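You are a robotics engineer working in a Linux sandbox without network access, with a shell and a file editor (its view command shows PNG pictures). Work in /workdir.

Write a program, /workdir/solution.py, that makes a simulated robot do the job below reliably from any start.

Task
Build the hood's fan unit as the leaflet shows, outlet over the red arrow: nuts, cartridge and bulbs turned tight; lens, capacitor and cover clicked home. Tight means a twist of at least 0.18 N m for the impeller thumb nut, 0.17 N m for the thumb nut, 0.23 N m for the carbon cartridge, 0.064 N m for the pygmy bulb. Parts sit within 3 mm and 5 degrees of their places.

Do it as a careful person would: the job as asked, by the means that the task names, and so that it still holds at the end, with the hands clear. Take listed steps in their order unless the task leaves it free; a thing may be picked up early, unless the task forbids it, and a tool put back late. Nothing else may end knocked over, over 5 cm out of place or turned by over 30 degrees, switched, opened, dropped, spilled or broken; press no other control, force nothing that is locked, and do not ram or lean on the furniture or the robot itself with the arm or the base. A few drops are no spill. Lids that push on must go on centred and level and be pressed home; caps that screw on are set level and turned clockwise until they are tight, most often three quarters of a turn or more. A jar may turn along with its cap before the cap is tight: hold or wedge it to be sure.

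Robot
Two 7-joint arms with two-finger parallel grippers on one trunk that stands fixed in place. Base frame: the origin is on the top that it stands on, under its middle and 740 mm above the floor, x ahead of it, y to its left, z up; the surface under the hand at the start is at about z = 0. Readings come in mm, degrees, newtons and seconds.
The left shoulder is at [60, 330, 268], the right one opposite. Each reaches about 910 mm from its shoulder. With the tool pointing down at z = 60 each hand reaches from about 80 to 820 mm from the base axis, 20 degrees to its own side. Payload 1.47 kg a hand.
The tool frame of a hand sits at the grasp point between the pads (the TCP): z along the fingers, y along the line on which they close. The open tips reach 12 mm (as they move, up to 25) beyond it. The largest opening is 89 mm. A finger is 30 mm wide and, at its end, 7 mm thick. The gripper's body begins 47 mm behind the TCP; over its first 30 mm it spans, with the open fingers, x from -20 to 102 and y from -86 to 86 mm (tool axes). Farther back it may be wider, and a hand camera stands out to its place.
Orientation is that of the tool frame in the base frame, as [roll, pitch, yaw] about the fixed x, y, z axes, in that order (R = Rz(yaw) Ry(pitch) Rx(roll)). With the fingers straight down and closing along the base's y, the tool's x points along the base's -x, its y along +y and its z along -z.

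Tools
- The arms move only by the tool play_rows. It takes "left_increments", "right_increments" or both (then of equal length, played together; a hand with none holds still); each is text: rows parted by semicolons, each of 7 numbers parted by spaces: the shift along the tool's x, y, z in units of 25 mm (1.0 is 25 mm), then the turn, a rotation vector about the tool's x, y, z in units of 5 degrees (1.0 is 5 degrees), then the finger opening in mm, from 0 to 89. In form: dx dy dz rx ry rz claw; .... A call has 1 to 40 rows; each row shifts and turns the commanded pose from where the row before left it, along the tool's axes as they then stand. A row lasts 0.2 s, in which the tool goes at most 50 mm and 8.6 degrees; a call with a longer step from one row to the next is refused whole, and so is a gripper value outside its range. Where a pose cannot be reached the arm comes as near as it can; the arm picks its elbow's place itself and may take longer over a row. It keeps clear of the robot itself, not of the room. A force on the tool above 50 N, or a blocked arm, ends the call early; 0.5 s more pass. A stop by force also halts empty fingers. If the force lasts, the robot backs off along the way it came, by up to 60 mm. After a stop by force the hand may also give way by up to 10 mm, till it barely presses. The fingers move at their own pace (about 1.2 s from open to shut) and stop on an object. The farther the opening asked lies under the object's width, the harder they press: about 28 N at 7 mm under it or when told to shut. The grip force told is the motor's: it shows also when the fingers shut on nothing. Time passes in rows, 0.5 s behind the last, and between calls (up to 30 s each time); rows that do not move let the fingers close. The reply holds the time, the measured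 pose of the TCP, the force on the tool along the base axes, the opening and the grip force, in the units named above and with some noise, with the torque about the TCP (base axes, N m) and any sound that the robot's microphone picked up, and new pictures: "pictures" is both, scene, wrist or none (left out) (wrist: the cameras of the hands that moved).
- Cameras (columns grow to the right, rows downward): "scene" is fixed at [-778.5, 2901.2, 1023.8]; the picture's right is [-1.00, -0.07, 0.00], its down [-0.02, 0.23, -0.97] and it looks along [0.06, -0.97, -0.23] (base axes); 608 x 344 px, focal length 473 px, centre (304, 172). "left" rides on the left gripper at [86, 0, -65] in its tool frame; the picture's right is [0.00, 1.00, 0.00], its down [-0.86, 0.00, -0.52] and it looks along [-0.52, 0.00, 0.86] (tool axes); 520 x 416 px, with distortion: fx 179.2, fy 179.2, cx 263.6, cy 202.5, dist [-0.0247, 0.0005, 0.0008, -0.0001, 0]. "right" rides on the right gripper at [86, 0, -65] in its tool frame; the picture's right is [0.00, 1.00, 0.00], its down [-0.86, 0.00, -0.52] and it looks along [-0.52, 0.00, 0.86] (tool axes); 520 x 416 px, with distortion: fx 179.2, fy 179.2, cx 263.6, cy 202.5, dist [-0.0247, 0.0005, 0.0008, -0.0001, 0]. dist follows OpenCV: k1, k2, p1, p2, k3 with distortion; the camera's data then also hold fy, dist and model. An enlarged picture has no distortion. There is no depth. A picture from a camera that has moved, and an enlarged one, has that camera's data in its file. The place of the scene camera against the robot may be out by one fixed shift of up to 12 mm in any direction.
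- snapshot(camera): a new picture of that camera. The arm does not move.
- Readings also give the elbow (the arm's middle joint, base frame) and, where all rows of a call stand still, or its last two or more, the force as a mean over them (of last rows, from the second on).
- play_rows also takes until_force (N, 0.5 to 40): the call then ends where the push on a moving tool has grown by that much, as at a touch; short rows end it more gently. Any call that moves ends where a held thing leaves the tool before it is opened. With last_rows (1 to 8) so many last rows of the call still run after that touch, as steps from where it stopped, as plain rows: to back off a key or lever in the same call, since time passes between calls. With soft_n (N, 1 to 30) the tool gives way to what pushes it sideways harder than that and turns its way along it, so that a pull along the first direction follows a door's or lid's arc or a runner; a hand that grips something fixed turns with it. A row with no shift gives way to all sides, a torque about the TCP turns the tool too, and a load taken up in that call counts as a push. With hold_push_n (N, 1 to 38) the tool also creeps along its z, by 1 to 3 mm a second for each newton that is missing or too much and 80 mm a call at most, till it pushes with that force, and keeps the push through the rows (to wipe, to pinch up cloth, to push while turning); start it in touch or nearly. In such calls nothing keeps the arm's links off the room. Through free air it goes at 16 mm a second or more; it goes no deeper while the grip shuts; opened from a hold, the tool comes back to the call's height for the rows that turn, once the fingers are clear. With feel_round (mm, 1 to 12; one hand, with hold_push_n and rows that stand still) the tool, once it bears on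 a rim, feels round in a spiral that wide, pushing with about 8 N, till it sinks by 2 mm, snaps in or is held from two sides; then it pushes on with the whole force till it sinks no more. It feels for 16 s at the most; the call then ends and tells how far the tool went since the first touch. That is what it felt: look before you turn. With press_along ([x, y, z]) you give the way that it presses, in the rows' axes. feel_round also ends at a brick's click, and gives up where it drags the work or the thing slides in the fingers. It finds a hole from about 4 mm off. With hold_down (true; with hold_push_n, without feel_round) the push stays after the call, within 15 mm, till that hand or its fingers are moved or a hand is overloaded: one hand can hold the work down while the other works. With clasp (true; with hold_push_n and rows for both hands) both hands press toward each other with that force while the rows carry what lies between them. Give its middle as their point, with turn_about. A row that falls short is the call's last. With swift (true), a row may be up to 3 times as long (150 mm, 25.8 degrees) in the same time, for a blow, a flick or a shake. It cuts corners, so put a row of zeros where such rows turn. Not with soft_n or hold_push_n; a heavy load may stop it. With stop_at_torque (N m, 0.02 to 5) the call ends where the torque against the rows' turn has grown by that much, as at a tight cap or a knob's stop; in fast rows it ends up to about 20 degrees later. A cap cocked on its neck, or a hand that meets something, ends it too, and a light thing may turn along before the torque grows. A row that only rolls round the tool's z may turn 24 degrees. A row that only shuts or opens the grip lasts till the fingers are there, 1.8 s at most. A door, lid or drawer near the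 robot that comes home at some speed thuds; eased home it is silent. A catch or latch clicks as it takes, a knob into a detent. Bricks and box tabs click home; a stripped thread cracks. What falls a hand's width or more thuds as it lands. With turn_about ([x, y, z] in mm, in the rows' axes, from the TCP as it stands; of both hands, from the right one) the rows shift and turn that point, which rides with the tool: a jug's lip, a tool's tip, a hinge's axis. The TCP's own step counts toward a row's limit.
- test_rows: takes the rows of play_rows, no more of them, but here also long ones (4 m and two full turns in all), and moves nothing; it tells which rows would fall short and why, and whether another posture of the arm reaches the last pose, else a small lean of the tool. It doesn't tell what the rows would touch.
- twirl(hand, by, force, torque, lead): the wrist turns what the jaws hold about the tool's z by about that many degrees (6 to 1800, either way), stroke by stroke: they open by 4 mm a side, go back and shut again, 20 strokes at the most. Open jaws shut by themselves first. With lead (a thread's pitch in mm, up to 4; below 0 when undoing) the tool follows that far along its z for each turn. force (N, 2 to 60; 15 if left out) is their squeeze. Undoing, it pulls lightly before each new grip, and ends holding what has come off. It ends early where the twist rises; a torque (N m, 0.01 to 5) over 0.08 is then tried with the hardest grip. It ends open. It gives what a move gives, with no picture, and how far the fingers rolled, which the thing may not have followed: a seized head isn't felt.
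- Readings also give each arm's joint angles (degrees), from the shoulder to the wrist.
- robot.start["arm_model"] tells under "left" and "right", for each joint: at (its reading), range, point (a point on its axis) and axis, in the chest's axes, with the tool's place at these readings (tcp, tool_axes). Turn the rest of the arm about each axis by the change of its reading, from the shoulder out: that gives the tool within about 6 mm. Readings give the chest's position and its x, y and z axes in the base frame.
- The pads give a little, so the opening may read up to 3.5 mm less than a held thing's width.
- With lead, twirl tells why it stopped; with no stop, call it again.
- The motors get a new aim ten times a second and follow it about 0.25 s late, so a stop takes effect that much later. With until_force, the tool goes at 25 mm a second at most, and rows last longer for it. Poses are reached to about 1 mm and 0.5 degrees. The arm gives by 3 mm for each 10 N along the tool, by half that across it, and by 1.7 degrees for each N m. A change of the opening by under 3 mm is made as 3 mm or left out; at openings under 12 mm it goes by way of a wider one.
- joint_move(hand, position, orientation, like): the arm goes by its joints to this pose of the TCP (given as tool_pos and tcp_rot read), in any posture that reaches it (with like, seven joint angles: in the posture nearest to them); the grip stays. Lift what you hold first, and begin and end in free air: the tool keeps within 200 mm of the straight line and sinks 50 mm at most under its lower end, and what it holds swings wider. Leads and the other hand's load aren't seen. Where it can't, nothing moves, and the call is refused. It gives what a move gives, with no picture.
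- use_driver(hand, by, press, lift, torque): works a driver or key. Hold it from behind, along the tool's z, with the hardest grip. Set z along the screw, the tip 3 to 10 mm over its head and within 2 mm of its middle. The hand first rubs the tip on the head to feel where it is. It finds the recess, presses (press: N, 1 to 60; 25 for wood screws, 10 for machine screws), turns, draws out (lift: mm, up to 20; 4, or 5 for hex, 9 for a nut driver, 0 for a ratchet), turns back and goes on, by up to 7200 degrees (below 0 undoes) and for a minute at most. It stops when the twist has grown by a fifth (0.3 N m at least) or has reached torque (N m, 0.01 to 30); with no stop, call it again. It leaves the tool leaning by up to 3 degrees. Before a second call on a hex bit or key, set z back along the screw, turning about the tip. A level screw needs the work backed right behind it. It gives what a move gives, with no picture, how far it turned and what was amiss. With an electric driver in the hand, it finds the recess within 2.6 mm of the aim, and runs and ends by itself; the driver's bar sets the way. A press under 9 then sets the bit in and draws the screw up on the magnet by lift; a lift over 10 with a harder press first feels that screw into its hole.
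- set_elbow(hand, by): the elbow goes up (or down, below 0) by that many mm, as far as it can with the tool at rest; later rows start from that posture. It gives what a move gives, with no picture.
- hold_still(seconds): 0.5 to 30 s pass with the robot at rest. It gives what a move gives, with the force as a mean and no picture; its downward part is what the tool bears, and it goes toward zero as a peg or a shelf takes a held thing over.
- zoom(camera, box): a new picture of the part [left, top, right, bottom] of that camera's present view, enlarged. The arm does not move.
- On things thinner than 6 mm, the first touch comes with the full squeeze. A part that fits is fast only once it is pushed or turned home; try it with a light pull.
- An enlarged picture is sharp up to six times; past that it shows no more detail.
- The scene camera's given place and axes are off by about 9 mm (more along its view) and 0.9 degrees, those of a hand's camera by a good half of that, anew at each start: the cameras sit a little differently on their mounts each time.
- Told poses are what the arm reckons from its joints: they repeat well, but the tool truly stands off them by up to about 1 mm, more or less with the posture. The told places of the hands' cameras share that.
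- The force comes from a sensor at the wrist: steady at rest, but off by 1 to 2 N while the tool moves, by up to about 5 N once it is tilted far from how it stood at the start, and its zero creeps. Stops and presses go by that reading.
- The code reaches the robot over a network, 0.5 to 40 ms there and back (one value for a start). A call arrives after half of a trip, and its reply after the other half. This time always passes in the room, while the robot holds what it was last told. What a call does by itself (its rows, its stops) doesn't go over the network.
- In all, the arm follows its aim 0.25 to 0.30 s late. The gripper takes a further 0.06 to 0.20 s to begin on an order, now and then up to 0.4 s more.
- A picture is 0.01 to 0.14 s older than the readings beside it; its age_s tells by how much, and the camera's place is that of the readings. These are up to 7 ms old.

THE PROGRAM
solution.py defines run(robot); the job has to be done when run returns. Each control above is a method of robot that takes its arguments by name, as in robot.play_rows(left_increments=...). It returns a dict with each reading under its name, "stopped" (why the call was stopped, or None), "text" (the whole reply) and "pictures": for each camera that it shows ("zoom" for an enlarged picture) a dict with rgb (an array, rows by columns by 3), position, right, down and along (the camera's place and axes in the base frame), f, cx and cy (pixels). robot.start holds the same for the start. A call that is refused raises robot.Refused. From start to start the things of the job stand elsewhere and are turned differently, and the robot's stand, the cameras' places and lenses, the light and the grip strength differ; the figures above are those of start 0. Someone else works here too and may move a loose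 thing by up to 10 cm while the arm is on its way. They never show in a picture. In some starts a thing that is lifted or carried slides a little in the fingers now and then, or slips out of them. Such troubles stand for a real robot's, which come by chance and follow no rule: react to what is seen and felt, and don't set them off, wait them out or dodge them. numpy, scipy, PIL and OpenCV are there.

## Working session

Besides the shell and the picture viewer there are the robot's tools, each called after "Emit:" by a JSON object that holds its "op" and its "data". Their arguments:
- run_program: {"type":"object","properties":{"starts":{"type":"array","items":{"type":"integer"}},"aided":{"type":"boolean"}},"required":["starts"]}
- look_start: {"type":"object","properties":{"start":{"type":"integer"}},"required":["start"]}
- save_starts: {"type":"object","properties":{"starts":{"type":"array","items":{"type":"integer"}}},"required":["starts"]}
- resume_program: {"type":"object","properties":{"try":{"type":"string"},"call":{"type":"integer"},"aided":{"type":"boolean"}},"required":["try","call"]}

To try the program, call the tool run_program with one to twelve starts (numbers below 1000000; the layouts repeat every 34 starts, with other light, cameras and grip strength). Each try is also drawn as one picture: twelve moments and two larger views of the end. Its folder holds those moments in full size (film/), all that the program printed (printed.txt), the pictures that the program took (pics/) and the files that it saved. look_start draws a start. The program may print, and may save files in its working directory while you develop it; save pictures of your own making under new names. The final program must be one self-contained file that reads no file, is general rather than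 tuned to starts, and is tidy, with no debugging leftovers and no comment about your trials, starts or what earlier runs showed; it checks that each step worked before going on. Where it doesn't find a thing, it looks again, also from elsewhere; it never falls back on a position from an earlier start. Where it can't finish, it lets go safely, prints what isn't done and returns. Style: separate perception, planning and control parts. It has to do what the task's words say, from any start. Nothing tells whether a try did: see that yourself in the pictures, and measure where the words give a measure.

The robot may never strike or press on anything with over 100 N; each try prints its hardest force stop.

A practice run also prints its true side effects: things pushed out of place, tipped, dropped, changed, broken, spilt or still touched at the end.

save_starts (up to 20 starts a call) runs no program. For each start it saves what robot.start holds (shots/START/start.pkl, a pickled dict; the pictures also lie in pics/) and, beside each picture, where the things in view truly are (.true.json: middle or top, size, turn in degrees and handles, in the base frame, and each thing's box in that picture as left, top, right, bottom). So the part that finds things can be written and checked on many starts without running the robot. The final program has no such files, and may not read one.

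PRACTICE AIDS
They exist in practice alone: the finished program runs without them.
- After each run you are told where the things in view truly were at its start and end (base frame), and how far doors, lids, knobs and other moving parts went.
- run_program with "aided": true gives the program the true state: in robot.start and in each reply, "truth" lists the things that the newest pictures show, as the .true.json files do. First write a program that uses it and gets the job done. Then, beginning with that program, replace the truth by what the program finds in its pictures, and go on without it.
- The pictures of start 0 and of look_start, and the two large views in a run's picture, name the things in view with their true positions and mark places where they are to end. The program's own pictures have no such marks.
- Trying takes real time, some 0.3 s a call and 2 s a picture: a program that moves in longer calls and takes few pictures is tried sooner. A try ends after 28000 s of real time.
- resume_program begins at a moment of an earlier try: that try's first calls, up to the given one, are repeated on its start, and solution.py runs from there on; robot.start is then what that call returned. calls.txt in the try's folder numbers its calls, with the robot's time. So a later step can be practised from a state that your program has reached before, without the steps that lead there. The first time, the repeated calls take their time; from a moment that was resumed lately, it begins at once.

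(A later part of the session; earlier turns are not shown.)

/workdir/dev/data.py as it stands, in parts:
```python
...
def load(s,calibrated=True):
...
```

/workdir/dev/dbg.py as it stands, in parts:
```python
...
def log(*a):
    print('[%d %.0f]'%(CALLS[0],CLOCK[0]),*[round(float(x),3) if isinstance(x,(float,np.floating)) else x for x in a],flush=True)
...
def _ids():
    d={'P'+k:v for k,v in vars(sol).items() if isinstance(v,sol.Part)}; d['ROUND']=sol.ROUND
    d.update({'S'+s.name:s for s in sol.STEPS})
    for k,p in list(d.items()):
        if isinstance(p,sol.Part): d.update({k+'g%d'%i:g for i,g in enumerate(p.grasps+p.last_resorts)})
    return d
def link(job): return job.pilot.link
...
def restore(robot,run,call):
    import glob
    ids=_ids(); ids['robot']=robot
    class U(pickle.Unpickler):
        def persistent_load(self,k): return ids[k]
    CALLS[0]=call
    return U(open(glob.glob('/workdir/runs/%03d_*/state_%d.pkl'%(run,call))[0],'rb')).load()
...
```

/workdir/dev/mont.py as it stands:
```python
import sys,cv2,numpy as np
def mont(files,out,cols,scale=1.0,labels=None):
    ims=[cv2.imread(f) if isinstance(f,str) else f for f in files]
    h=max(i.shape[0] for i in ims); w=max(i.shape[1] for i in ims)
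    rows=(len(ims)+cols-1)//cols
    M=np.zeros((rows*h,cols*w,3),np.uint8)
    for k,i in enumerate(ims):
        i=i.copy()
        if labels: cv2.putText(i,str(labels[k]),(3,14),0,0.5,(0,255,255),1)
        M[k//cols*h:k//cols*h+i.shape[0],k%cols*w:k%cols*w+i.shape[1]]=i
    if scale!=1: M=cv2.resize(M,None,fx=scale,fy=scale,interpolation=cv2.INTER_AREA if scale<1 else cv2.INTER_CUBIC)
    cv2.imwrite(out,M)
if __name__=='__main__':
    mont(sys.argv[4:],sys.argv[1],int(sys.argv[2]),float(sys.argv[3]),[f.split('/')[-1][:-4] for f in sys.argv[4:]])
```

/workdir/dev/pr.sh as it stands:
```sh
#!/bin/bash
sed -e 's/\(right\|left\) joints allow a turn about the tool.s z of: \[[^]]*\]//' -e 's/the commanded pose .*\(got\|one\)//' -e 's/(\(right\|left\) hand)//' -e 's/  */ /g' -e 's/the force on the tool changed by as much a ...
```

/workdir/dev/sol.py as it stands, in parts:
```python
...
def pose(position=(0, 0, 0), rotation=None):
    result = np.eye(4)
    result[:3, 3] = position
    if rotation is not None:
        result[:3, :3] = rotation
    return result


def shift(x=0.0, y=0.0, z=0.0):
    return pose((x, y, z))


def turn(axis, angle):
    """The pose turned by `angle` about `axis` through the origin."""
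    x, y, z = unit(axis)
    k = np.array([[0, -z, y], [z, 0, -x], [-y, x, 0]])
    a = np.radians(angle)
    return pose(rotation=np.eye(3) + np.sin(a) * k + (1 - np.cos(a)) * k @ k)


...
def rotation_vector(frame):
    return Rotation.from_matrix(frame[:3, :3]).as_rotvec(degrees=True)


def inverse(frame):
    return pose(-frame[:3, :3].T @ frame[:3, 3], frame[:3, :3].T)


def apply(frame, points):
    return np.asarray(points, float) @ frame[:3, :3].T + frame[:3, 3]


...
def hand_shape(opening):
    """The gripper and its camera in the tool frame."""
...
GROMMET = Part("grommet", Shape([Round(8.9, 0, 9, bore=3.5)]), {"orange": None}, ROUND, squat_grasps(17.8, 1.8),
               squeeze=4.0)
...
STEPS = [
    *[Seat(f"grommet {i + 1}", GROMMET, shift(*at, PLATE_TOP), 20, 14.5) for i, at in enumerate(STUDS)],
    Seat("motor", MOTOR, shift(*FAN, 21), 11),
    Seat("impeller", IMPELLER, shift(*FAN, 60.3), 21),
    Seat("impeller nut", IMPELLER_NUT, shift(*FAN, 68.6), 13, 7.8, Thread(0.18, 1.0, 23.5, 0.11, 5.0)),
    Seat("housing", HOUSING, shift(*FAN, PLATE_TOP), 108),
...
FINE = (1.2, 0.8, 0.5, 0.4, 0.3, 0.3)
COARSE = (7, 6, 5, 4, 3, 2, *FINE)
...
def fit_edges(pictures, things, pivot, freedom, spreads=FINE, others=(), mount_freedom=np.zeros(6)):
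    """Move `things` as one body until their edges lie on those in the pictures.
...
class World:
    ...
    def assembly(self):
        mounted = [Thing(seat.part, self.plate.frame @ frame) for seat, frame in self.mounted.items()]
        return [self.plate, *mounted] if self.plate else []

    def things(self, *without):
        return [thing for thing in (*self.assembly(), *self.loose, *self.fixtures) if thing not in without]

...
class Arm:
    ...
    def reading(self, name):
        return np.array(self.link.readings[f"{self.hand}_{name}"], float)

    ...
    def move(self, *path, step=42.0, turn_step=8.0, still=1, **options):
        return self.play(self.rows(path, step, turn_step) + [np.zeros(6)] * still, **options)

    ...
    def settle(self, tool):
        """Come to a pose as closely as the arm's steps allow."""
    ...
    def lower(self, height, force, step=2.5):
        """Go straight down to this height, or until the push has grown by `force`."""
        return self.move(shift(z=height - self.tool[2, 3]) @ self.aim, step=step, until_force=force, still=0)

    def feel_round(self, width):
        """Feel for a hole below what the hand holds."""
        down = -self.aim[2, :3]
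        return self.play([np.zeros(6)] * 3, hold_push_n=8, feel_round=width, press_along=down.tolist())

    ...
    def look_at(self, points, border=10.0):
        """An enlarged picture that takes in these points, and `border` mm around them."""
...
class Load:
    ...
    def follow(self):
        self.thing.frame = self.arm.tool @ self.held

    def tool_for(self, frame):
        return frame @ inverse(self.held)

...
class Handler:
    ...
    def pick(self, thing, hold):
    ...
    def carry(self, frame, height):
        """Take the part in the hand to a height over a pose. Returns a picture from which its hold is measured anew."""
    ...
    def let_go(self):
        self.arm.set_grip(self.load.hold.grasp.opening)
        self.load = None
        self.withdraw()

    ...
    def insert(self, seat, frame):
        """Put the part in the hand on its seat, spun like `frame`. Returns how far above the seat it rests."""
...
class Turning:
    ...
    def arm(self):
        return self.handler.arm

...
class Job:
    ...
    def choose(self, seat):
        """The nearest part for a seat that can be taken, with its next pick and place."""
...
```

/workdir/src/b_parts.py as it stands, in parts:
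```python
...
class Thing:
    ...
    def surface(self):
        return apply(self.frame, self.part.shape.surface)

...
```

```bash
cd /workdir/dev; cat > t_a.py <<'E'
from sol import *
import re,ast
from scipy.optimize import least_squares
D=[]
Y_={'radial closing, lean -y':-90,'radial closing, lean +y':90,'tang closing, lean out':0,'tang closing, lean in':180}
for l in open('/workdir/runs/032_start100/printed.txt'):
    m=re.match(r'0 (.*) (\d+) (\d+) 62 (\[.*)',l)
    if m:
        for p,v in zip((0,15,30,45,60,75),ast.literal_eval(m[4])):
            if v.isdigit(): D.append((m[1],int(m[2]),int(m[3]),p,pose([float(v),0,int(m[3])])@turn(Z,Y_[m[1]])@turn(Y,p)@turn(Y,180)@turn(Z,int(m[2]))))
S=hand_shape(89)[0].surface
for name,flip,z,p,T in D:
    P=apply(T,S); r=np.hypot(P[:,0],P[:,1]); i=r.argmin()
    print(name,flip,z,p,'r %.0f at z %.0f'%(r[i],P[i,2]),S[i].round(), ' low r %.0f'%r[P[:,2]<100].min() if (P[:,2]<100).any() else '')
E
timeout 100 python t_a.py | awk 'NR%1==0' | grep -v "lean -y 180\|lean +y 180"
```

```text
radial closing, lean -y 0 35 30 r 79 at z 101 [ 13. -87. -68.]  low r 80
radial closing, lean -y 0 35 45 r 79 at z 92 [ 13. -87. -68.]  low r 79
radial closing, lean -y 0 35 60 r 83 at z 79 [ 13. -86. -66.]  low r 83
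radial closing, lean -y 0 35 75 r 84 at z 61 [ 13. -77. -53.]  low r 84
radial closing, lean -y 0 100 0 r 72 at z 181 [ -1. -87. -81.]  low r 102
radial closing, lean -y 0 100 15 r 74 at z 169 [ 13. -87. -68.]  low r 104
radial closing, lean -y 0 100 30 r 72 at z 166 [ 13. -87. -68.]  low r 96
radial closing, lean -y 0 100 45 r 71 at z 157 [ 13. -87. -68.]  low r 87
radial closing, lean -y 0 100 60 r 74 at z 141 [ 13. -81. -59.]  low r 81
radial closing, lean -y 0 100 75 r 77 at z 125 [ 13. -74. -49.]  low r 78
radial closing, lean +y 0 35 15 r 77 at z 104 [ 13.  87. -68.]  low r 80
radial closing, lean +y 0 35 30 r 79 at z 101 [ 13.  87. -68.]  low r 80
radial closing, lean +y 0 35 45 r 80 at z 92 [ 13.  87. -68.]  low r 80
radial closing, lean +y 0 35 60 r 83 at z 79 [ 13.  86. -66.]  low r 83
radial closing, lean +y 0 35 75 r 84 at z 61 [ 13.  77. -53.]  low r 84
radial closing, lean +y 0 100 0 r 72 at z 181 [ -1.  87. -81.]  low r 102
radial closing, lean +y 0 100 15 r 70 at z 169 [ 13.  87. -68.]  low r 100
radial closing, lean +y 0 100 30 r 68 at z 166 [ 13.  87. -68.]  low r 92
radial closing, lean +y 0 100 45 r 69 at z 157 [ 13.  87. -68.]  low r 85
radial closing, lean +y 0 100 60 r 72 at z 141 [ 13.  81. -59.]  low r 78
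radial closing, lean +y 0 100 75 r 77 at z 125 [ 13.  74. -49.]  low r 78
tang closing, lean out 0 35 0 r 71 at z 134 [111.   0. -99.]  low r 71
tang closing, lean out 0 35 15 r 65 at z 123 [111.   0. -61.]  low r 145
tang closing, lean out 0 35 30 r 58 at z 143 [111.   0. -61.]  low r 114
tang closing, lean out 0 35 45 r 58 at z 157 [111.   0. -61.]  low r 86
tang closing, lean out 0 35 60 r 80 at z 42 [ 15. -44.  13.]  low r 80
tang closing, lean out 0 35 75 r 80 at z 46 [ 15. -44.  13.]  low r 80
tang closing, lean out 0 100 0 r 67 at z 199 [111.   0. -99.]  low r 169
tang closing, lean out 0 100 15 r 59 at z 188 [111.   0. -61.]  low r 140
tang closing, lean out 0 100 30 r 52 at z 208 [111.   0. -61.]  low r 108
tang closing, lean out 0 100 45 r 49 at z 222 [111.   0. -61.]  low r 81
tang closing, lean out 0 100 60 r 72 at z 107 [ 15. -44.  13.]  low r 76
tang closing, lean out 0 100 75 r 75 at z 111 [ 15. -44.  13.]  low r 78
tang closing, lean out 180 35 15 r 76 at z 129 [-57.  -1. -82.]  low r 100
tang closing, lean out 180 35 30 r 78 at z 135 [-57.  -1. -82.]  low r 80
tang closing, lean out 180 35 45 r 79 at z 37 [-15. -44.  13.]  low r 79
tang closing, lean out 180 35 60 r 80 at z 42 [-15. -44.  13.]  low r 80
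tang closing, lean out 180 35 75 r 80 at z 46 [-15. -44.  13.]  low r 80
tang closing, lean out 180 100 15 r 69 at z 194 [-57.  -1. -82.]  low r 96
tang closing, lean out 180 100 30 r 69 at z 200 [-57.  -1. -82.]  low r 73
tang closing, lean out 180 100 45 r 71 at z 102 [-15. -44.  13.]  low r 74
tang closing, lean out 180 100 60 r 73 at z 107 [-15. -44.  13.]  low r 77
tang closing, lean out 180 100 75 r 75 at z 111 [-15. -44.  13.]  low r 78
tang closing, lean in 180 35 0 r 71 at z 134 [111.   0. -99.]  low r 71
tang closing, lean in 180 100 0 r 67 at z 199 [111.   0. -99.]  low r 169
```

```bash
cd /workdir; cat dev/devtruth.py; grep -n "REFUSED\|SAVED" runs/031_start75/printed.txt | head -8; python - <<'E'
import json,glob
print(open(glob.glob('/workdir/shots/7/pics/*right.true.json')[0]).read()[:700])
E
sed -i 's/        log(.REFUSED.,str(e)\[:200\]); raise/        CALLS[0]-=1; log("REFUSED",str(e)[:200]); raise/' dev/dbg.py; grep -n REFUSED dev/dbg.py; ls runs/031_start69/f_c01[34]*; ls runs/031_start69/f_c015*
```

```text
from sol import *
NAMES={'fan plate':PLATE,'rubber grommet':GROMMET,'fan motor':MOTOR,'impeller':IMPELLER,'impeller thumb nut':IMPELLER_NUT,'fan housing':HOUSING,'fan guard':GUARD,'thumb nut':THUMB_NUT,'carbon cartridge':CARTRIDGE,'pygmy bulb':BULB,'lamp lens':LENS,'capacitor':CAPACITOR,'terminal cover':COVER,'bulb holder':HOLDER,'leaflet':LEAFLET}
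def thing(t):
    p=NAMES.get(t['name'])
    if p is None: return None
    R=turn(Z,t['yaw'])
    mid=np.array([0,0,t['size'][2]/2.])
    if p is MOTOR: mid[1]=9
    if p is HOUSING: mid[:2]=1,6.3
    if t['tilt']>45:
        if p in (BULB,LENS): R=R@turn(Y,-90)
        else: R=R@turn(Y,90)
    F=pose(t['centre'])@R@pose(-mid)
    return Thing(p,F)
3:[65 52] REFUSED joint_move was refused: it found no way there; nothing moved
9:[91 76] #### SAVED before grommet 1 real 207 cpu 29 mem 331
21:[112 127] #### SAVED before grommet 2 real 270 cpu 35 mem 331
35:[134 157] #### SAVED before grommet 3 real 315 cpu 39 mem 331
40:[144 169] REFUSED joint_move was refused: it found no way there; nothing moved
52:[155 189] REFUSED joint_move was refused: it found no way there; nothing moved
62:[175 218] #### SAVED before motor real 391 cpu 49 mem 331
73:[195 242] #### SAVED before impeller real 424 cpu 53 mem 331
{"time_s": 0.0, "things": [{"name": "fan plate", "centre": [339.0, -117.0, 60.0], "size": [300.0, 250.0, 120.0], "yaw": -89.0, "tilt": 0, "foot_top_z": [0.0, 120.0], "box": [264, 53, 453, 193]}, {"name": "rubber grommet", "centre": [265.0, 105.0, 5.0], "size": [18.0, 17.0, 9.0], "yaw": -70.0, "tilt": 0, "foot_top_z": [0.0, 9.0], "box": [460, 89, 476, 101]}, {"name": "rubber grommet", "centre": [348.0, 193.0, 5.0], "size": [18.0, 17.0, 9.0], "yaw": -121.0, "tilt": 0, "foot_top_z": [0.0, 9.0], "box": [478, 138, 492, 148]}, {"name": "rubber grommet", "centre": [263.0, 153.0, 5.0], "size": [18.0, 17.0, 9.0], "yaw": -160.0, "tilt": 0, "foot_top_z": [0.0, 9.0], "box": [485, 89, 500, 101]}, {"name"
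29:        CALLS[0]-=1; log("REFUSED",str(e)[:200]); raise
runs/031_start69/f_c0131_008_grommet.jpg
runs/031_start69/f_c0133_009_grommet.jpg
runs/031_start69/f_c0136_010_grommet.jpg
runs/031_start69/f_c0140_011_grommet.jpg
runs/031_start69/f_c0141_012_plate.jpg
runs/031_start69/f_c0141_013_plate.jpg
runs/031_start69/f_c0155_014_grommet.jpg
```

```bash
cd /workdir; cat > solution.py <<'E'
import sys
sys.path.insert(0,'/workdir/dev')
from dbg import *
import dbg
def run(robot):
    job=restore(robot,31,91) if False else None
    import glob,pickle
    ids=dbg._ids(); ids['robot']=robot
    class U(pickle.Unpickler):
        def persistent_load(self,k): return ids[k]
    job=U(open('/workdir/runs/031_start75/state_91.pkl','rb')).load()
    H,W=job.handler,job.world
    real=sol.log; 
    for seat,sq in zip(STEPS[:3],(9,6.5,14)):
        GROMMET.squeeze=sq
        sol.log=real
        a,b,fin=job.choose(seat); th=job.thing
        H.pick(th,a); load,arm,plate=H.load,H.arm,W.plate
        spun=inverse(plate.frame)@b.frame
        def look(tag):
            load.follow()
            fit=fit_edges([arm.look_at(th.surface(),14)],[th],arm.tool,[3,0.3,4,0.7,10,0.7],COARSE,W.things(th))
            ch=inverse(th.frame)@fit.motion@th.frame; c=inverse(arm.tool)@fit.motion@arm.tool
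            log('   ',tag,'slid',apply(fit.motion,th.middle)-th.middle,'tilt %.1f'%rotation_vector(c)[1],'sup %.2f'%fit.support,'w',arm.width)
        close=H.carry(plate.frame@spun,seat.entry+12)
        fit=fit_edges([close,arm.look_at(plate.surface(),0)],W.assembly(),plate.frame,[2,2,1,0,0,0.8],(3,2,1.5,*FINE),[th])
        plate.frame=fit.motion@plate.frame
        tool=load.tool_for(plate.frame@spun)
        look('start')
        for off in ((0,0),(1,0),(-1,0),(0,1),(0,-1),(2,0),(0,2),(-2,-1)):
            arm.settle(shift(*off,seat.entry+4)@tool)
            e0=arm.tool[:2,3]-tool[:2,3]; t0=arm.link.readings['clock']
            arm.lower(tool[2,3]-3,2.5); h=arm.tool[2,3]-tool[2,3]; line=['off',e0,'first %.1f'%h]
            if h>15:
                r=arm.feel_round(3); line+=['felt',arm.tool[:3,3]-tool[:3,3],arm.reading('ft_force')]
                arm.lower(tool[2,3]-3,4); line+=['then %.1f'%(arm.tool[2,3]-tool[2,3])]
            log(sq,*line,arm.tool[:2,3]-tool[:2,3],arm.reading('ft_force'),'%.0fs'%(arm.link.readings['clock']-t0))
            if off!=(-2,-1):
                arm.move(shift(z=seat.entry+12+tool[2,3]-arm.aim[2,3])@arm.aim,step=8)
                look('after')
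        H.let_go(); W.loose.remove(th); W.mounted[seat]=seat.frame
E
```

```text
(no output)
```

Emit:
{"op": "resume_program", "data": {"try": "031_start75", "call": 90}}

```text
start 75: the program crashed; ended at 301 s after 129 calls; force stops 0; side effects: fu scroll is still touched; picture: runs/033_start75/film.png
truly, at the start (base frame, mm): fan plate middle [339.0, -117.0, 60.0], turned -89.0 degrees; rubber grommet middle [265.0, 105.0, 5.0], turned -71.0 degrees; rubber grommet middle [348.0, 193.0, 5.0], turned -121.0 degrees; rubber grommet middle [263.0, 153.0, 5.0], turned -160.0 degrees; fan motor middle [112.0, 151.0, 30.0], turned -13.0 degrees; impeller middle [234.0, 332.0, 18.0], turned -84.0 degrees; fan housing middle [464.0, 155.0, 45.0], turned -91.0 degrees; fan guard middle [259.0, -392.0, 11.0], turned -176.0 degrees; impeller thumb nut middle [441.0, 384.0, 14.0], turned 29.0 degrees; thumb nut middle [230.0, -550.0, 9.0], turned -117.0 degrees; carbon cartridge middle [483.0, -353.0, 20.0], turned -91.0 degrees; pygmy bulb middle [533.0, 12.0, 33.0], turned -98.0 degrees; pygmy bulb middle [525.0, -43.0, 33.0], turned -98.0 degrees; lamp lens middle [483.0, -496.0, 25.0], turned 65.0 degrees; capacitor middle [527.0, -230.0, 12.0], turned -78.0 degrees; terminal cover middle [527.0, -127.0, 11.0], turned 115.0 degrees
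truly, at the end (base frame, mm): fan plate middle [339.0, -117.0, 60.0], turned -89.0 degrees; rubber grommet middle [402.0, -71.0, 17.0], turned -133.0 degrees; rubber grommet middle [348.0, 193.0, 5.0], turned -121.0 degrees; rubber grommet middle [347.0, -40.0, 17.0], turned 139.0 degrees; fan motor middle [112.0, 151.0, 30.0], turned -13.0 degrees; impeller middle [234.0, 332.0, 18.0], turned -84.0 degrees; fan housing middle [454.0, 215.0, 45.0], turned -91.0 degrees; fan guard middle [259.0, -392.0, 11.0], turned -176.0 degrees; impeller thumb nut middle [441.0, 384.0, 14.0], turned 29.0 degrees; thumb nut middle [230.0, -550.0, 9.0], turned -117.0 degrees; carbon cartridge middle [483.0, -353.0, 20.0], turned -91.0 degrees; pygmy bulb middle [533.0, 12.0, 33.0], turned -98.0 degrees; pygmy bulb middle [525.0, -43.0, 33.0], turned -98.0 degrees; lamp lens middle [483.0, -496.0, 25.0], turned 65.0 degrees; capacitor middle [527.0, -230.0, 12.0], turned -78.0 degrees; terminal cover middle [527.0, -127.0, 11.0], turned 115.0 degrees
-0.31] [0.  0.1 0.3] 12s
[88 226]     after slid [-0.32 -0.4   0.37] tilt 1.0 sup 0.91 w 17.2
[90 230] 6.5 off [-1.05  0.29] first -1.2 [-0.45  0.39] [0.2 0.1 0.4] 3s
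[92 232]     after slid [-0.25 -0.54  0.08] tilt 1.3 sup 0.90 w 17.2
[95 238] STOPPED stopped in row 3 (right hand): it sank and bears again, or is held from two sides; the commanded pose is now the measured one
[96 238] 6.5 off [-0.25  0.79] first 18.1 felt [-1.25 -0.61 -1.35] [ 0.  -0.1  1. ] then -1.4 [-1.25 -0.51] [-1.  -0.7  2.8] 6s
[98 240]     after slid [-0.26 -0.57  0.22] tilt 1.5 sup 0.90 w 17.2
[101 246] STOPPED stopped in row 3 (right hand): it sank and bears again, or is held from two sides; the commanded pose is now the measured one
[102 248] 6.5 off [-0.05 -0.81] first 17.8 felt [-1.75 -0.51 -1.45] [0.3 0.1 0.6] then -1.5 [-1.65 -0.41] [ 0.1 -0.1  0.4] 6s
[104 249]     after slid [-0.14 -0.46  0.4 ] tilt 1.2 sup 0.90 w 17.2
[107 260] STOPPED stopped in row 3 (right hand): it sank and bears again, or is held from two sides; the commanded pose is now the measured one
[108 261] 6.5 off [ 2.55 -0.11] first 18.5 felt [-1.45 -0.31 -1.65] [0.1 0.2 0.6] then -1.7 [-1.35 -0.31] [-0.4 -0.4  3.1] 11s
[110 263]     after slid [-0.49 -0.76  0.43] tilt 0.5 sup 0.92 w 17.2
[113 273] STOPPED stopped in row 3 (right hand): it sank and bears again, or is held from two sides; the commanded pose is now the measured one
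[114 274] 6.5 off [0.55 2.39] first 18.3 felt [-1.95 -0.31 -1.55] [-0.1 -0.2  0.7] then -1.7 [-1.85 -0.21] [-0.4 -0.5  2.6] 10s
[116 276]     after slid [-0.81 -0.75 -0.53] tilt -2.3 sup 0.92 w 17.2
[119 288] STOPPED stopped in row 3 (right hand): it sank and bears again, or is held from two sides; the commanded pose is now the measured one
[120 288] 6.5 off [-2.15 -0.91] first 17.1 felt [-1.85  0.39 -1.85] [ 0.1 -0.8  0.7] then -1.9 [-1.75  0.59] [-0.5 -1.2  2.5] 12s
[125 297] confirm grommet [0. 0.] 0.0 10 None
[128 300] confirm grommet [0. 0.] 0.0 0 None
Traceback (most recent call last):
  File "solution.py", line 18, in run
    H.pick(th,a); load,arm,plate=H.load,H.arm,W.plate
    ~~~~~~^^^^^^
  File "/workdir/dev/sol.py", line 1780, in pick
    raise Trouble(f"the fingers were stopped above the {part.name}")
sol.Trouble: the fingers were stopped above the grommet
```

```bash
cd /workdir; dev/pr.sh 033_start75 190 | grep -v STOPPED | head -60; python dev/mont.py v/a.png 3 0.8 runs/033_start75/f_c012[58]*.jpg runs/031_start69/f_c0155*; grep -n "fingers were stopped" -B6 -A8 runs/031_start75/printed.txt | cut -c1-150 | head -60
```

```text
[3 88] confirm grommet [0.1 0.05] 1.0 84 0.022
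[5 90] confirm grommet [-0.1 -0.25] 0.988 84 0.067
[7 93] gripped [-0.39 -0.05 0.6 ] 15.2 17.8 17.9 [ 0.4 -0.1 0.7]
[8 93] confirm grommet [-0.83 -0.17] 0.75 44 0.609
[12 98] in hand [-0.4 0.11 -0.23] [-0.27 0.3 0. ] 0.587 46
[14 98] start slid [-1.8 -1.11 -2.04] tilt 0.4 sup 0.63 w 15.2
[18 106] 9 off [-0.35 -0.38] first 19.2 felt [-0.85 -0.28 -0.28] [ 0. -0.6 1. ] then -0.3 [-0.75 -0.08] [-0.2 -0.2 1. ] 6s
[20 108] after slid [-1.15 0.05 -0.72] tilt 0.6 sup 0.89 w 18.0
[24 116] 9 off [ 0.75 -0.08] first 19.0 felt [ 0.45 -1.08 -0.18] [-0.4 -1. 1.1] then -0.2 [ 0.45 -0.88] [-0.1 -0.3 0.5] 8s
[26 118] after slid [-1.07 0.19 -0.69] tilt 0.0 sup 0.82 w 18.0
[30 126] 9 off [-1.25 0.52] first 19.6 felt [-0.05 -0.38 -0.08] [ 0.2 -0.2 0.8] then -0.1 [-0.15 -0.48] [ 0.1 -0.5 0.6] 7s
[32 128] after slid [-1.25 -0.14 -0.71] tilt -0.4 sup 0.82 w 18.0
[36 140] 9 off [0.25 0.92] first 19.7 felt [-0.95 -1.58 -0.38] [ 0.2 -0.1 0.7] then -0.4 [-0.95 -1.58] [0.1 0.2 0. ] 11s
[38 142] after slid [-1.15 0.14 -0.58] tilt -0.1 sup 0.88 w 18.0
[40 146] 9 off [ 0.35 -0.68] first -0.5 [ 0.15 -0.68] [0.1 0. 0.3] 3s
[42 148] after slid [-1.33 0.05 -0.81] tilt -0.3 sup 0.80 w 18.0
[46 161] 9 off [ 2.15 -0.48] first 19.4 felt [-1.15 -1.38 -0.58] [ 0.2 -0.4 0.7] then -0.6 [-1.15 -1.38] [ 0. -0.1 0.3] 12s
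[48 163] after slid [-1.56 -0.17 -1.31] tilt -2.1 sup 0.86 w 18.0
[53 175] 9 off [0.25 2.52] first 19.6 felt [-1.05 -1.08 -0.68] [-0.1 -0.2 0.7] then -0.7 [-1.15 -1.08] [-0.2 0.1 0.4] 10s
[55 177] after slid [-1.56 -0.17 -1.01] tilt -1.4 sup 0.80 w 18.0
[57 180] 9 off [-1.45 -1.08] first 14.2 [-0.85 -0.98] [ 1.3 -0.4 -1. ] 2s
[62 189] confirm grommet [-0.33 0.08] 0.976 84 0.022
[65 191] confirm grommet [-0.08 -0.21] 1.0 84 0.067
[67 194] gripped [0.62 0.49 0.2 ] 15.6 17.8 10.8 [ 0.1 0. -0.2]
[68 194] confirm grommet [ 0.29 -0.72] 0.812 48 0.61
[72 199] in hand [-0.57 0.16 0.04] [-0.09 -0.79 -0.01] 0.667 48
[74 199] start slid [-1.17 -1.08 -1.56] tilt 2.0 sup 0.86 w 15.6
[80 209] 6.5 off [-0.25 -0.01] first 18.8 felt [-1.55 -0.61 -1.05] [0.5 0.4 0.7] then -1.1 [-1.55 -0.61] [0.5 0. 0.7] 6s
[82 211] after slid [ 0.13 -0.67 -0.37] tilt 0.9 sup 0.88 w 17.2
[86 224] 6.5 off [ 0.95 -0.11] first 19.1 felt [-2.25 -0.31 -1.05] [0.5 0.7 0. ] then -1.1 [-2.25 -0.31] [0. 0.1 0.3] 12s
[88 226] after slid [-0.32 -0.4 0.37] tilt 1.0 sup 0.91 w 17.2
[90 230] 6.5 off [-1.05 0.29] first -1.2 [-0.45 0.39] [0.2 0.1 0.4] 3s
[92 232] after slid [-0.25 -0.54 0.08] tilt 1.3 sup 0.90 w 17.2
[96 238] 6.5 off [-0.25 0.79] first 18.1 felt [-1.25 -0.61 -1.35] [ 0. -0.1 1. ] then -1.4 [-1.25 -0.51] [-1. -0.7 2.8] 6s
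[98 240] after slid [-0.26 -0.57 0.22] tilt 1.5 sup 0.90 w 17.2
[102 248] 6.5 off [-0.05 -0.81] first 17.8 felt [-1.75 -0.51 -1.45] [0.3 0.1 0.6] then -1.5 [-1.65 -0.41] [ 0.1 -0.1 0.4] 6s
[104 249] after slid [-0.14 -0.46 0.4 ] tilt 1.2 sup 0.90 w 17.2
[108 261] 6.5 off [ 2.55 -0.11] first 18.5 felt [-1.45 -0.31 -1.65] [0.1 0.2 0.6] then -1.7 [-1.35 -0.31] [-0.4 -0.4 3.1] 11s
[110 263] after slid [-0.49 -0.76 0.43] tilt 0.5 sup 0.92 w 17.2
[114 274] 6.5 off [0.55 2.39] first 18.3 felt [-1.95 -0.31 -1.55] [-0.1 -0.2 0.7] then -1.7 [-1.85 -0.21] [-0.4 -0.5 2.6] 10s
[116 276] after slid [-0.81 -0.75 -0.53] tilt -2.3 sup 0.92 w 17.2
[120 288] 6.5 off [-2.15 -0.91] first 17.1 felt [-1.85 0.39 -1.85] [ 0.1 -0.8 0.7] then -1.9 [-1.75 0.59] [-0.5 -1.2 2.5] 12s
[125 297] confirm grommet [0. 0.] 0.0 10 None
[128 300] confirm grommet [0. 0.] 0.0 0 None
Traceback (most recent call last):
 File "solution.py", line 18, in run
 H.pick(th,a); load,arm,plate=H.load,H.arm,W.plate
 ~~~~~~^^^^^^
 File "/workdir/dev/sol.py", line 1780, in pick
 raise Trouble(f"the fingers were stopped above the {part.name}")
sol.Trouble: the fingers were stopped above the grommet
33-[134 157] measured 1.0 64
34-[134 157] fitted grommet 2 True True [-0.09  0.05  0.55]
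35-[134 157] #### SAVED before grommet 3 real 315 cpu 39 mem 331
36-[134 157] == grommet 3 right 1 0.033 0.022 True
37-[137 163] confirm grommet [0. 0.] 0.0 12 None
38-[139 165] confirm grommet [0. 0.] 0.0 0 None
39:grommet 3: the fingers were stopped above the grommet
40-[144 169] REFUSED joint_move was refused: it found no way there; nothing moved
41-[146 176] no glide True
42-[153 180] confirm impeller [ 0.01 -0.02] 0.986 370 0.014
43-[153 180] confirm housing [-0.92  1.32] 0.15 739 0.863
44-[153 180] confirm impeller nut [-0.3   0.55] 0.982 109 0.04
45-[153 180] confirm grommet [-0.15 -0.56] 0.795 73 0.194
46-[153 180] confirm bulb [0. 0.] 0.0 0 None
47-[153 180] sighted [('housing', 0.83, 453.0, 214.0)]
```

View /workdir/v/a.png

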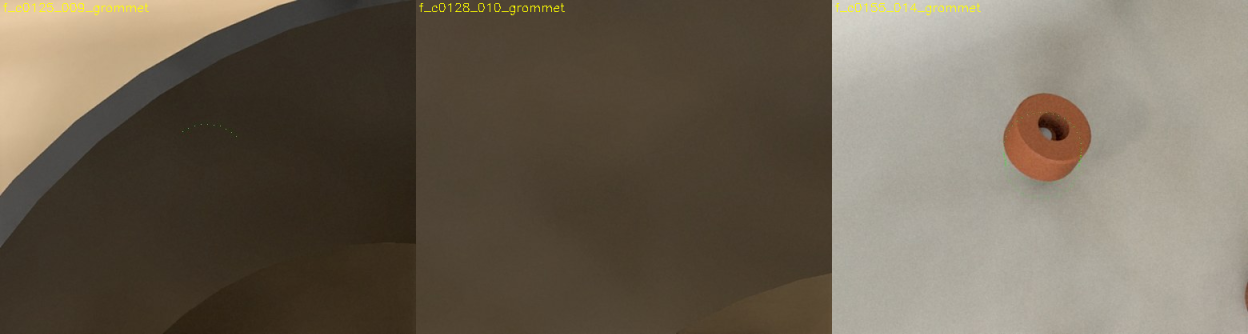

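```bash
cd /workdir; for s in 78 91 100 75; do grep -v "sighted \[\]" runs/031_start$s/printed.txt | grep -E -B7 -A1 "^(bulb|impeller nut|grommet 2).*: the" | cut -c1-165; echo ====$s; done | head -90
```

```text
[107 129] fitted grommet 1 True True [ 0.23  0.23 -0.95]
[107 129] #### SAVED before grommet 2 real 257 cpu 35 mem 327
[107 129] == grommet 2 right 2 3.023 3.095 True
[108 129] test_rows (row 18: the arm would meet the other arm; short by 16.0 mm and 3.0 degrees; no clear posture reaches the last pose from here; it does with the t
[108 129] no glide False
[112 137] test_rows (row 8: the arm would meet the robot's body; short by 10.0 mm and 0.0 degrees; no clear posture reaches the last pose from here; it does with the
[112 137] no glide False
grommet 2: the right arm found no way down
[114 140] test_rows (row 2: joint 4 at its end (1 is at the shoulder); short by 13.0 mm and 0.0 degrees; another posture of the arm reaches the last pose)
--
[226 317] pushed 4 False [ 0.15 -0.11  6.75] [0.4 0.1 0.5]
[227 318] pushed 8 False [ 0.25 -0.61  5.55] [ 0.6  1.2 -0.9]
[229 336] pushed 8 True [ 0.45  3.19 -2.05] [-8.2 -3.7 10.5]
[232 340] measured 0.829 293
[232 340] fitted impeller True True [0.25 1.15 0.23]
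[232 340] #### SAVED before impeller nut real 571 cpu 58 mem 327
[232 340] == impeller nut right 1 1.972 2.535 True
impeller nut: the left arm did not get through: out of reach
[241 349] confirm impeller nut [-2.96  2.56] 0.952 84 0.01
--
[636 943] fitted cartridge True True [ 0.31 -0.52  0.99]
[636 943] #### SAVED before bulb 1 real 1672 cpu 87 mem 327
[636 943] == bulb 1 left 28 9.648 3.418 False
[639 958] REFUSED joint_move was refused: it found no way there; nothing moved
[641 964] no glide True
[645 970] confirm bulb [ 1.5  -1.49] 0.916 107 0.025
[647 972] confirm bulb [ 0.43 -0.72] 0.933 90 0.025
bulb 1: the fingers were stopped above the bulb
[652 983] no glide True
--
[744 1134] confirm bulb [-0.41  0.21] 0.843 115 0.115
[746 1138] gripped [ 1.01 -0.63  0.45] 25.6 26 27.1 [0.4 0.2 0.6]
[747 1138] confirm bulb [0.05 0.18] 0.886 70 0.074
[751 1144] in hand [ 0.05 -0.69 -0.42] [ 0.97  0.7  -0.01] 0.514 70
[753 1147] set down 0.409
[755 1150] == bulb 2 left 3 1.172 1.022 True
[758 1158] confirm bulb [-2.55  4.84] 0.317 104 0.139
bulb 2: the bulb isn't where it was
[765 1163] confirm bulb holder [4.04 4.8 ] 0.973 182 None
====78
[122 141] pressed 8 [ 0.14 -0.11 -0.89] [-0.5 -0.7  1.2] True
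[125 144] measured 0.976 42
[125 144] fitted grommet 1 True True [-0.17 -0.32 -1.31]
[125 144] #### SAVED before grommet 2 real 268 cpu 37 mem 331
[125 144] == grommet 2 left 3 3.614 3.452 True
[128 152] confirm grommet [-0.68 -0.67] 0.988 85 0.06
[130 154] confirm grommet [0. 0.] 0.0 85 1.0
grommet 2: the grommet isn't where it was
[137 160] confirm impeller [-0.13 -0.13] 1.0 337 0.0
====91
====100
====75
```

```bash
cd /workdir; python - <<'E'
import re,collections
for s in (73,75,78,91,100):
    cur=None; out=collections.OrderedDict()
    for l in open(f'runs/031_start{s}/printed.txt'):
        m=re.search(r'== (.*) (left|right) (\d+)',l)
        if m: cur=m[1]
        m=re.search(r'pushed (\d) (\w+) \[(.*?)\]',l)
        if m and not cur.startswith('grom'): out.setdefault(cur,[]).append(('f' if m[2]=='True' else '')+'%.0f'%float(m[3].split()[2]))
        m=re.search(r'fitted .* (True|False) (True|False) \[(.*?)\]',l)
        if m and not cur.startswith('grom'): out.setdefault(cur,[]).append('=%.1f'%float(m[3].split()[2]))
    print(s,' | '.join(k[:9]+' '+' '.join(v) for k,v in out.items()))
E
grep -h "sweep\|mount" runs/031_start{75,78,91,100,73}/printed.txt | awk '{print $3,$4,$5,$6}' | sort | uniq -c
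```

```text
73 motor 0 =-0.1 | impeller -1 =-0.8 | impeller  4 =-0.7 | housing 0 =0.7 | guard 0 =0.1 | thumb nut 14 14 f6 =0.8 | thumb nut 5 =0.2 | cartridge 3
75 motor -0 =-0.2 | impeller -0 =-0.3 | impeller  5 =-0.9 | housing 0 =0.5 | guard 0 =0.5 | thumb nut 7 =0.1 | thumb nut 6 =-0.2 | cartridge 3 =1.2 | bulb 1 4 =0.0 | bulb 2 15 4 =1.5 | cover 11 11 f1 =1.2 | capacitor 6 -1 =0.5 | lens 9 1 =-2.6
78 motor 1 =-0.1 | impeller 7 6 f-2 =0.2 | impeller  5 =-0.5 | housing 1 =1.0 | guard -1 =-1.2 | thumb nut 13 6 =0.7 | thumb nut 6 =0.0 | cartridge 3 =1.0 | bulb 1 4 =0.3 | bulb 2 4 =0.5 | cover 12 12 f1 =1.3 | capacitor 14 14 f1 =-0.4 | lens 1 =-1.5
91 motor -0 =-0.7 | impeller 6 6 f-3 =-0.2 | impeller  5 =-0.8 | housing 90 88 f2 87 1 =1.4 | guard -0 =-0.4 | thumb nut 14 13 f4 =-1.3 | thumb nut 13 13 f4 =-0.0 | cartridge 3 =0.6 | bulb 1 3 =-0.1 | bulb 2 4 =0.1 | cover 11 10 f1
100 motor 0 =-0.4 | impeller 20 19 f-3 =0.1 | impeller  6 =-1.3 | housing 1 =0.3 | guard 0 =0.0 | thumb nut 13 7 =1.3 | thumb nut 13 6 =0.8 | cartridge 18 3 =1.2 | bulb 1 5 =0.4 | bulb 2 15 4 =0.3
      5 mount left -150.0 150.0
      5 mount right -150.0 150.0
      1 sweep left -10.0 120.0
      1 sweep left -100.0 30.0
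      1 sweep left -150.0 10.0
      5 sweep left -150.0 150.0
      1 sweep left -40.0 90.0
      1 sweep left -50.0 80.0
      1 sweep left 10.0 140.0
     14 sweep right -150.0 150.0
      1 sweep right -60.0 60.0
      1 sweep right -70.0 50.0
      1 sweep right 10.0 140.0
```

```bash
cd /workdir; cat > dev/slides.py <<'E'
import re,sys,glob,numpy as np
for f in sorted(glob.glob(f'/workdir/runs/{sys.argv[1]}*/printed.txt')):
    cur=None; out=[]
    for l in open(f):
        m=re.search(r'== (.*) (left|right) (\d+)',l)
        if m: cur=m[1]
        m=re.search(r'\[(\d+) \d+\] in hand \[(.*?)\] \[(.*?)\] ([\d.]+)',l)
        if m:
            a,b=np.array(m[2].split(),float),np.array(m[3].split(),float)
            if np.linalg.norm(a)>2.2 or np.linalg.norm(b)>3 or float(m[4])<0.5: out.append(f'{m[1]} {cur} {a.round(1)} {b.round(0)} {m[4]}')
    print(f.split('/')[-2],*out,sep='\n   ')
E
python dev/slides.py 031 | grep -v "grommet" ; python dev/slides.py 028 | grep -v grommet
```

```text
031_start100
   675 bulb 2 [ 1.  -0.  -0.2] [-0.  4. -0.] 1.0
   734 cover [-0.2 -0.3  1.6] [ 0. -5. -0.] 0.688
031_start68
031_start69
031_start71
031_start73
031_start75
   306 housing [ 0.7 -1.  -2. ] [ 1.  0. -0.] 0.898
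031_start78
031_start91
028_start2
028_start3
028_start5
028_start7
```

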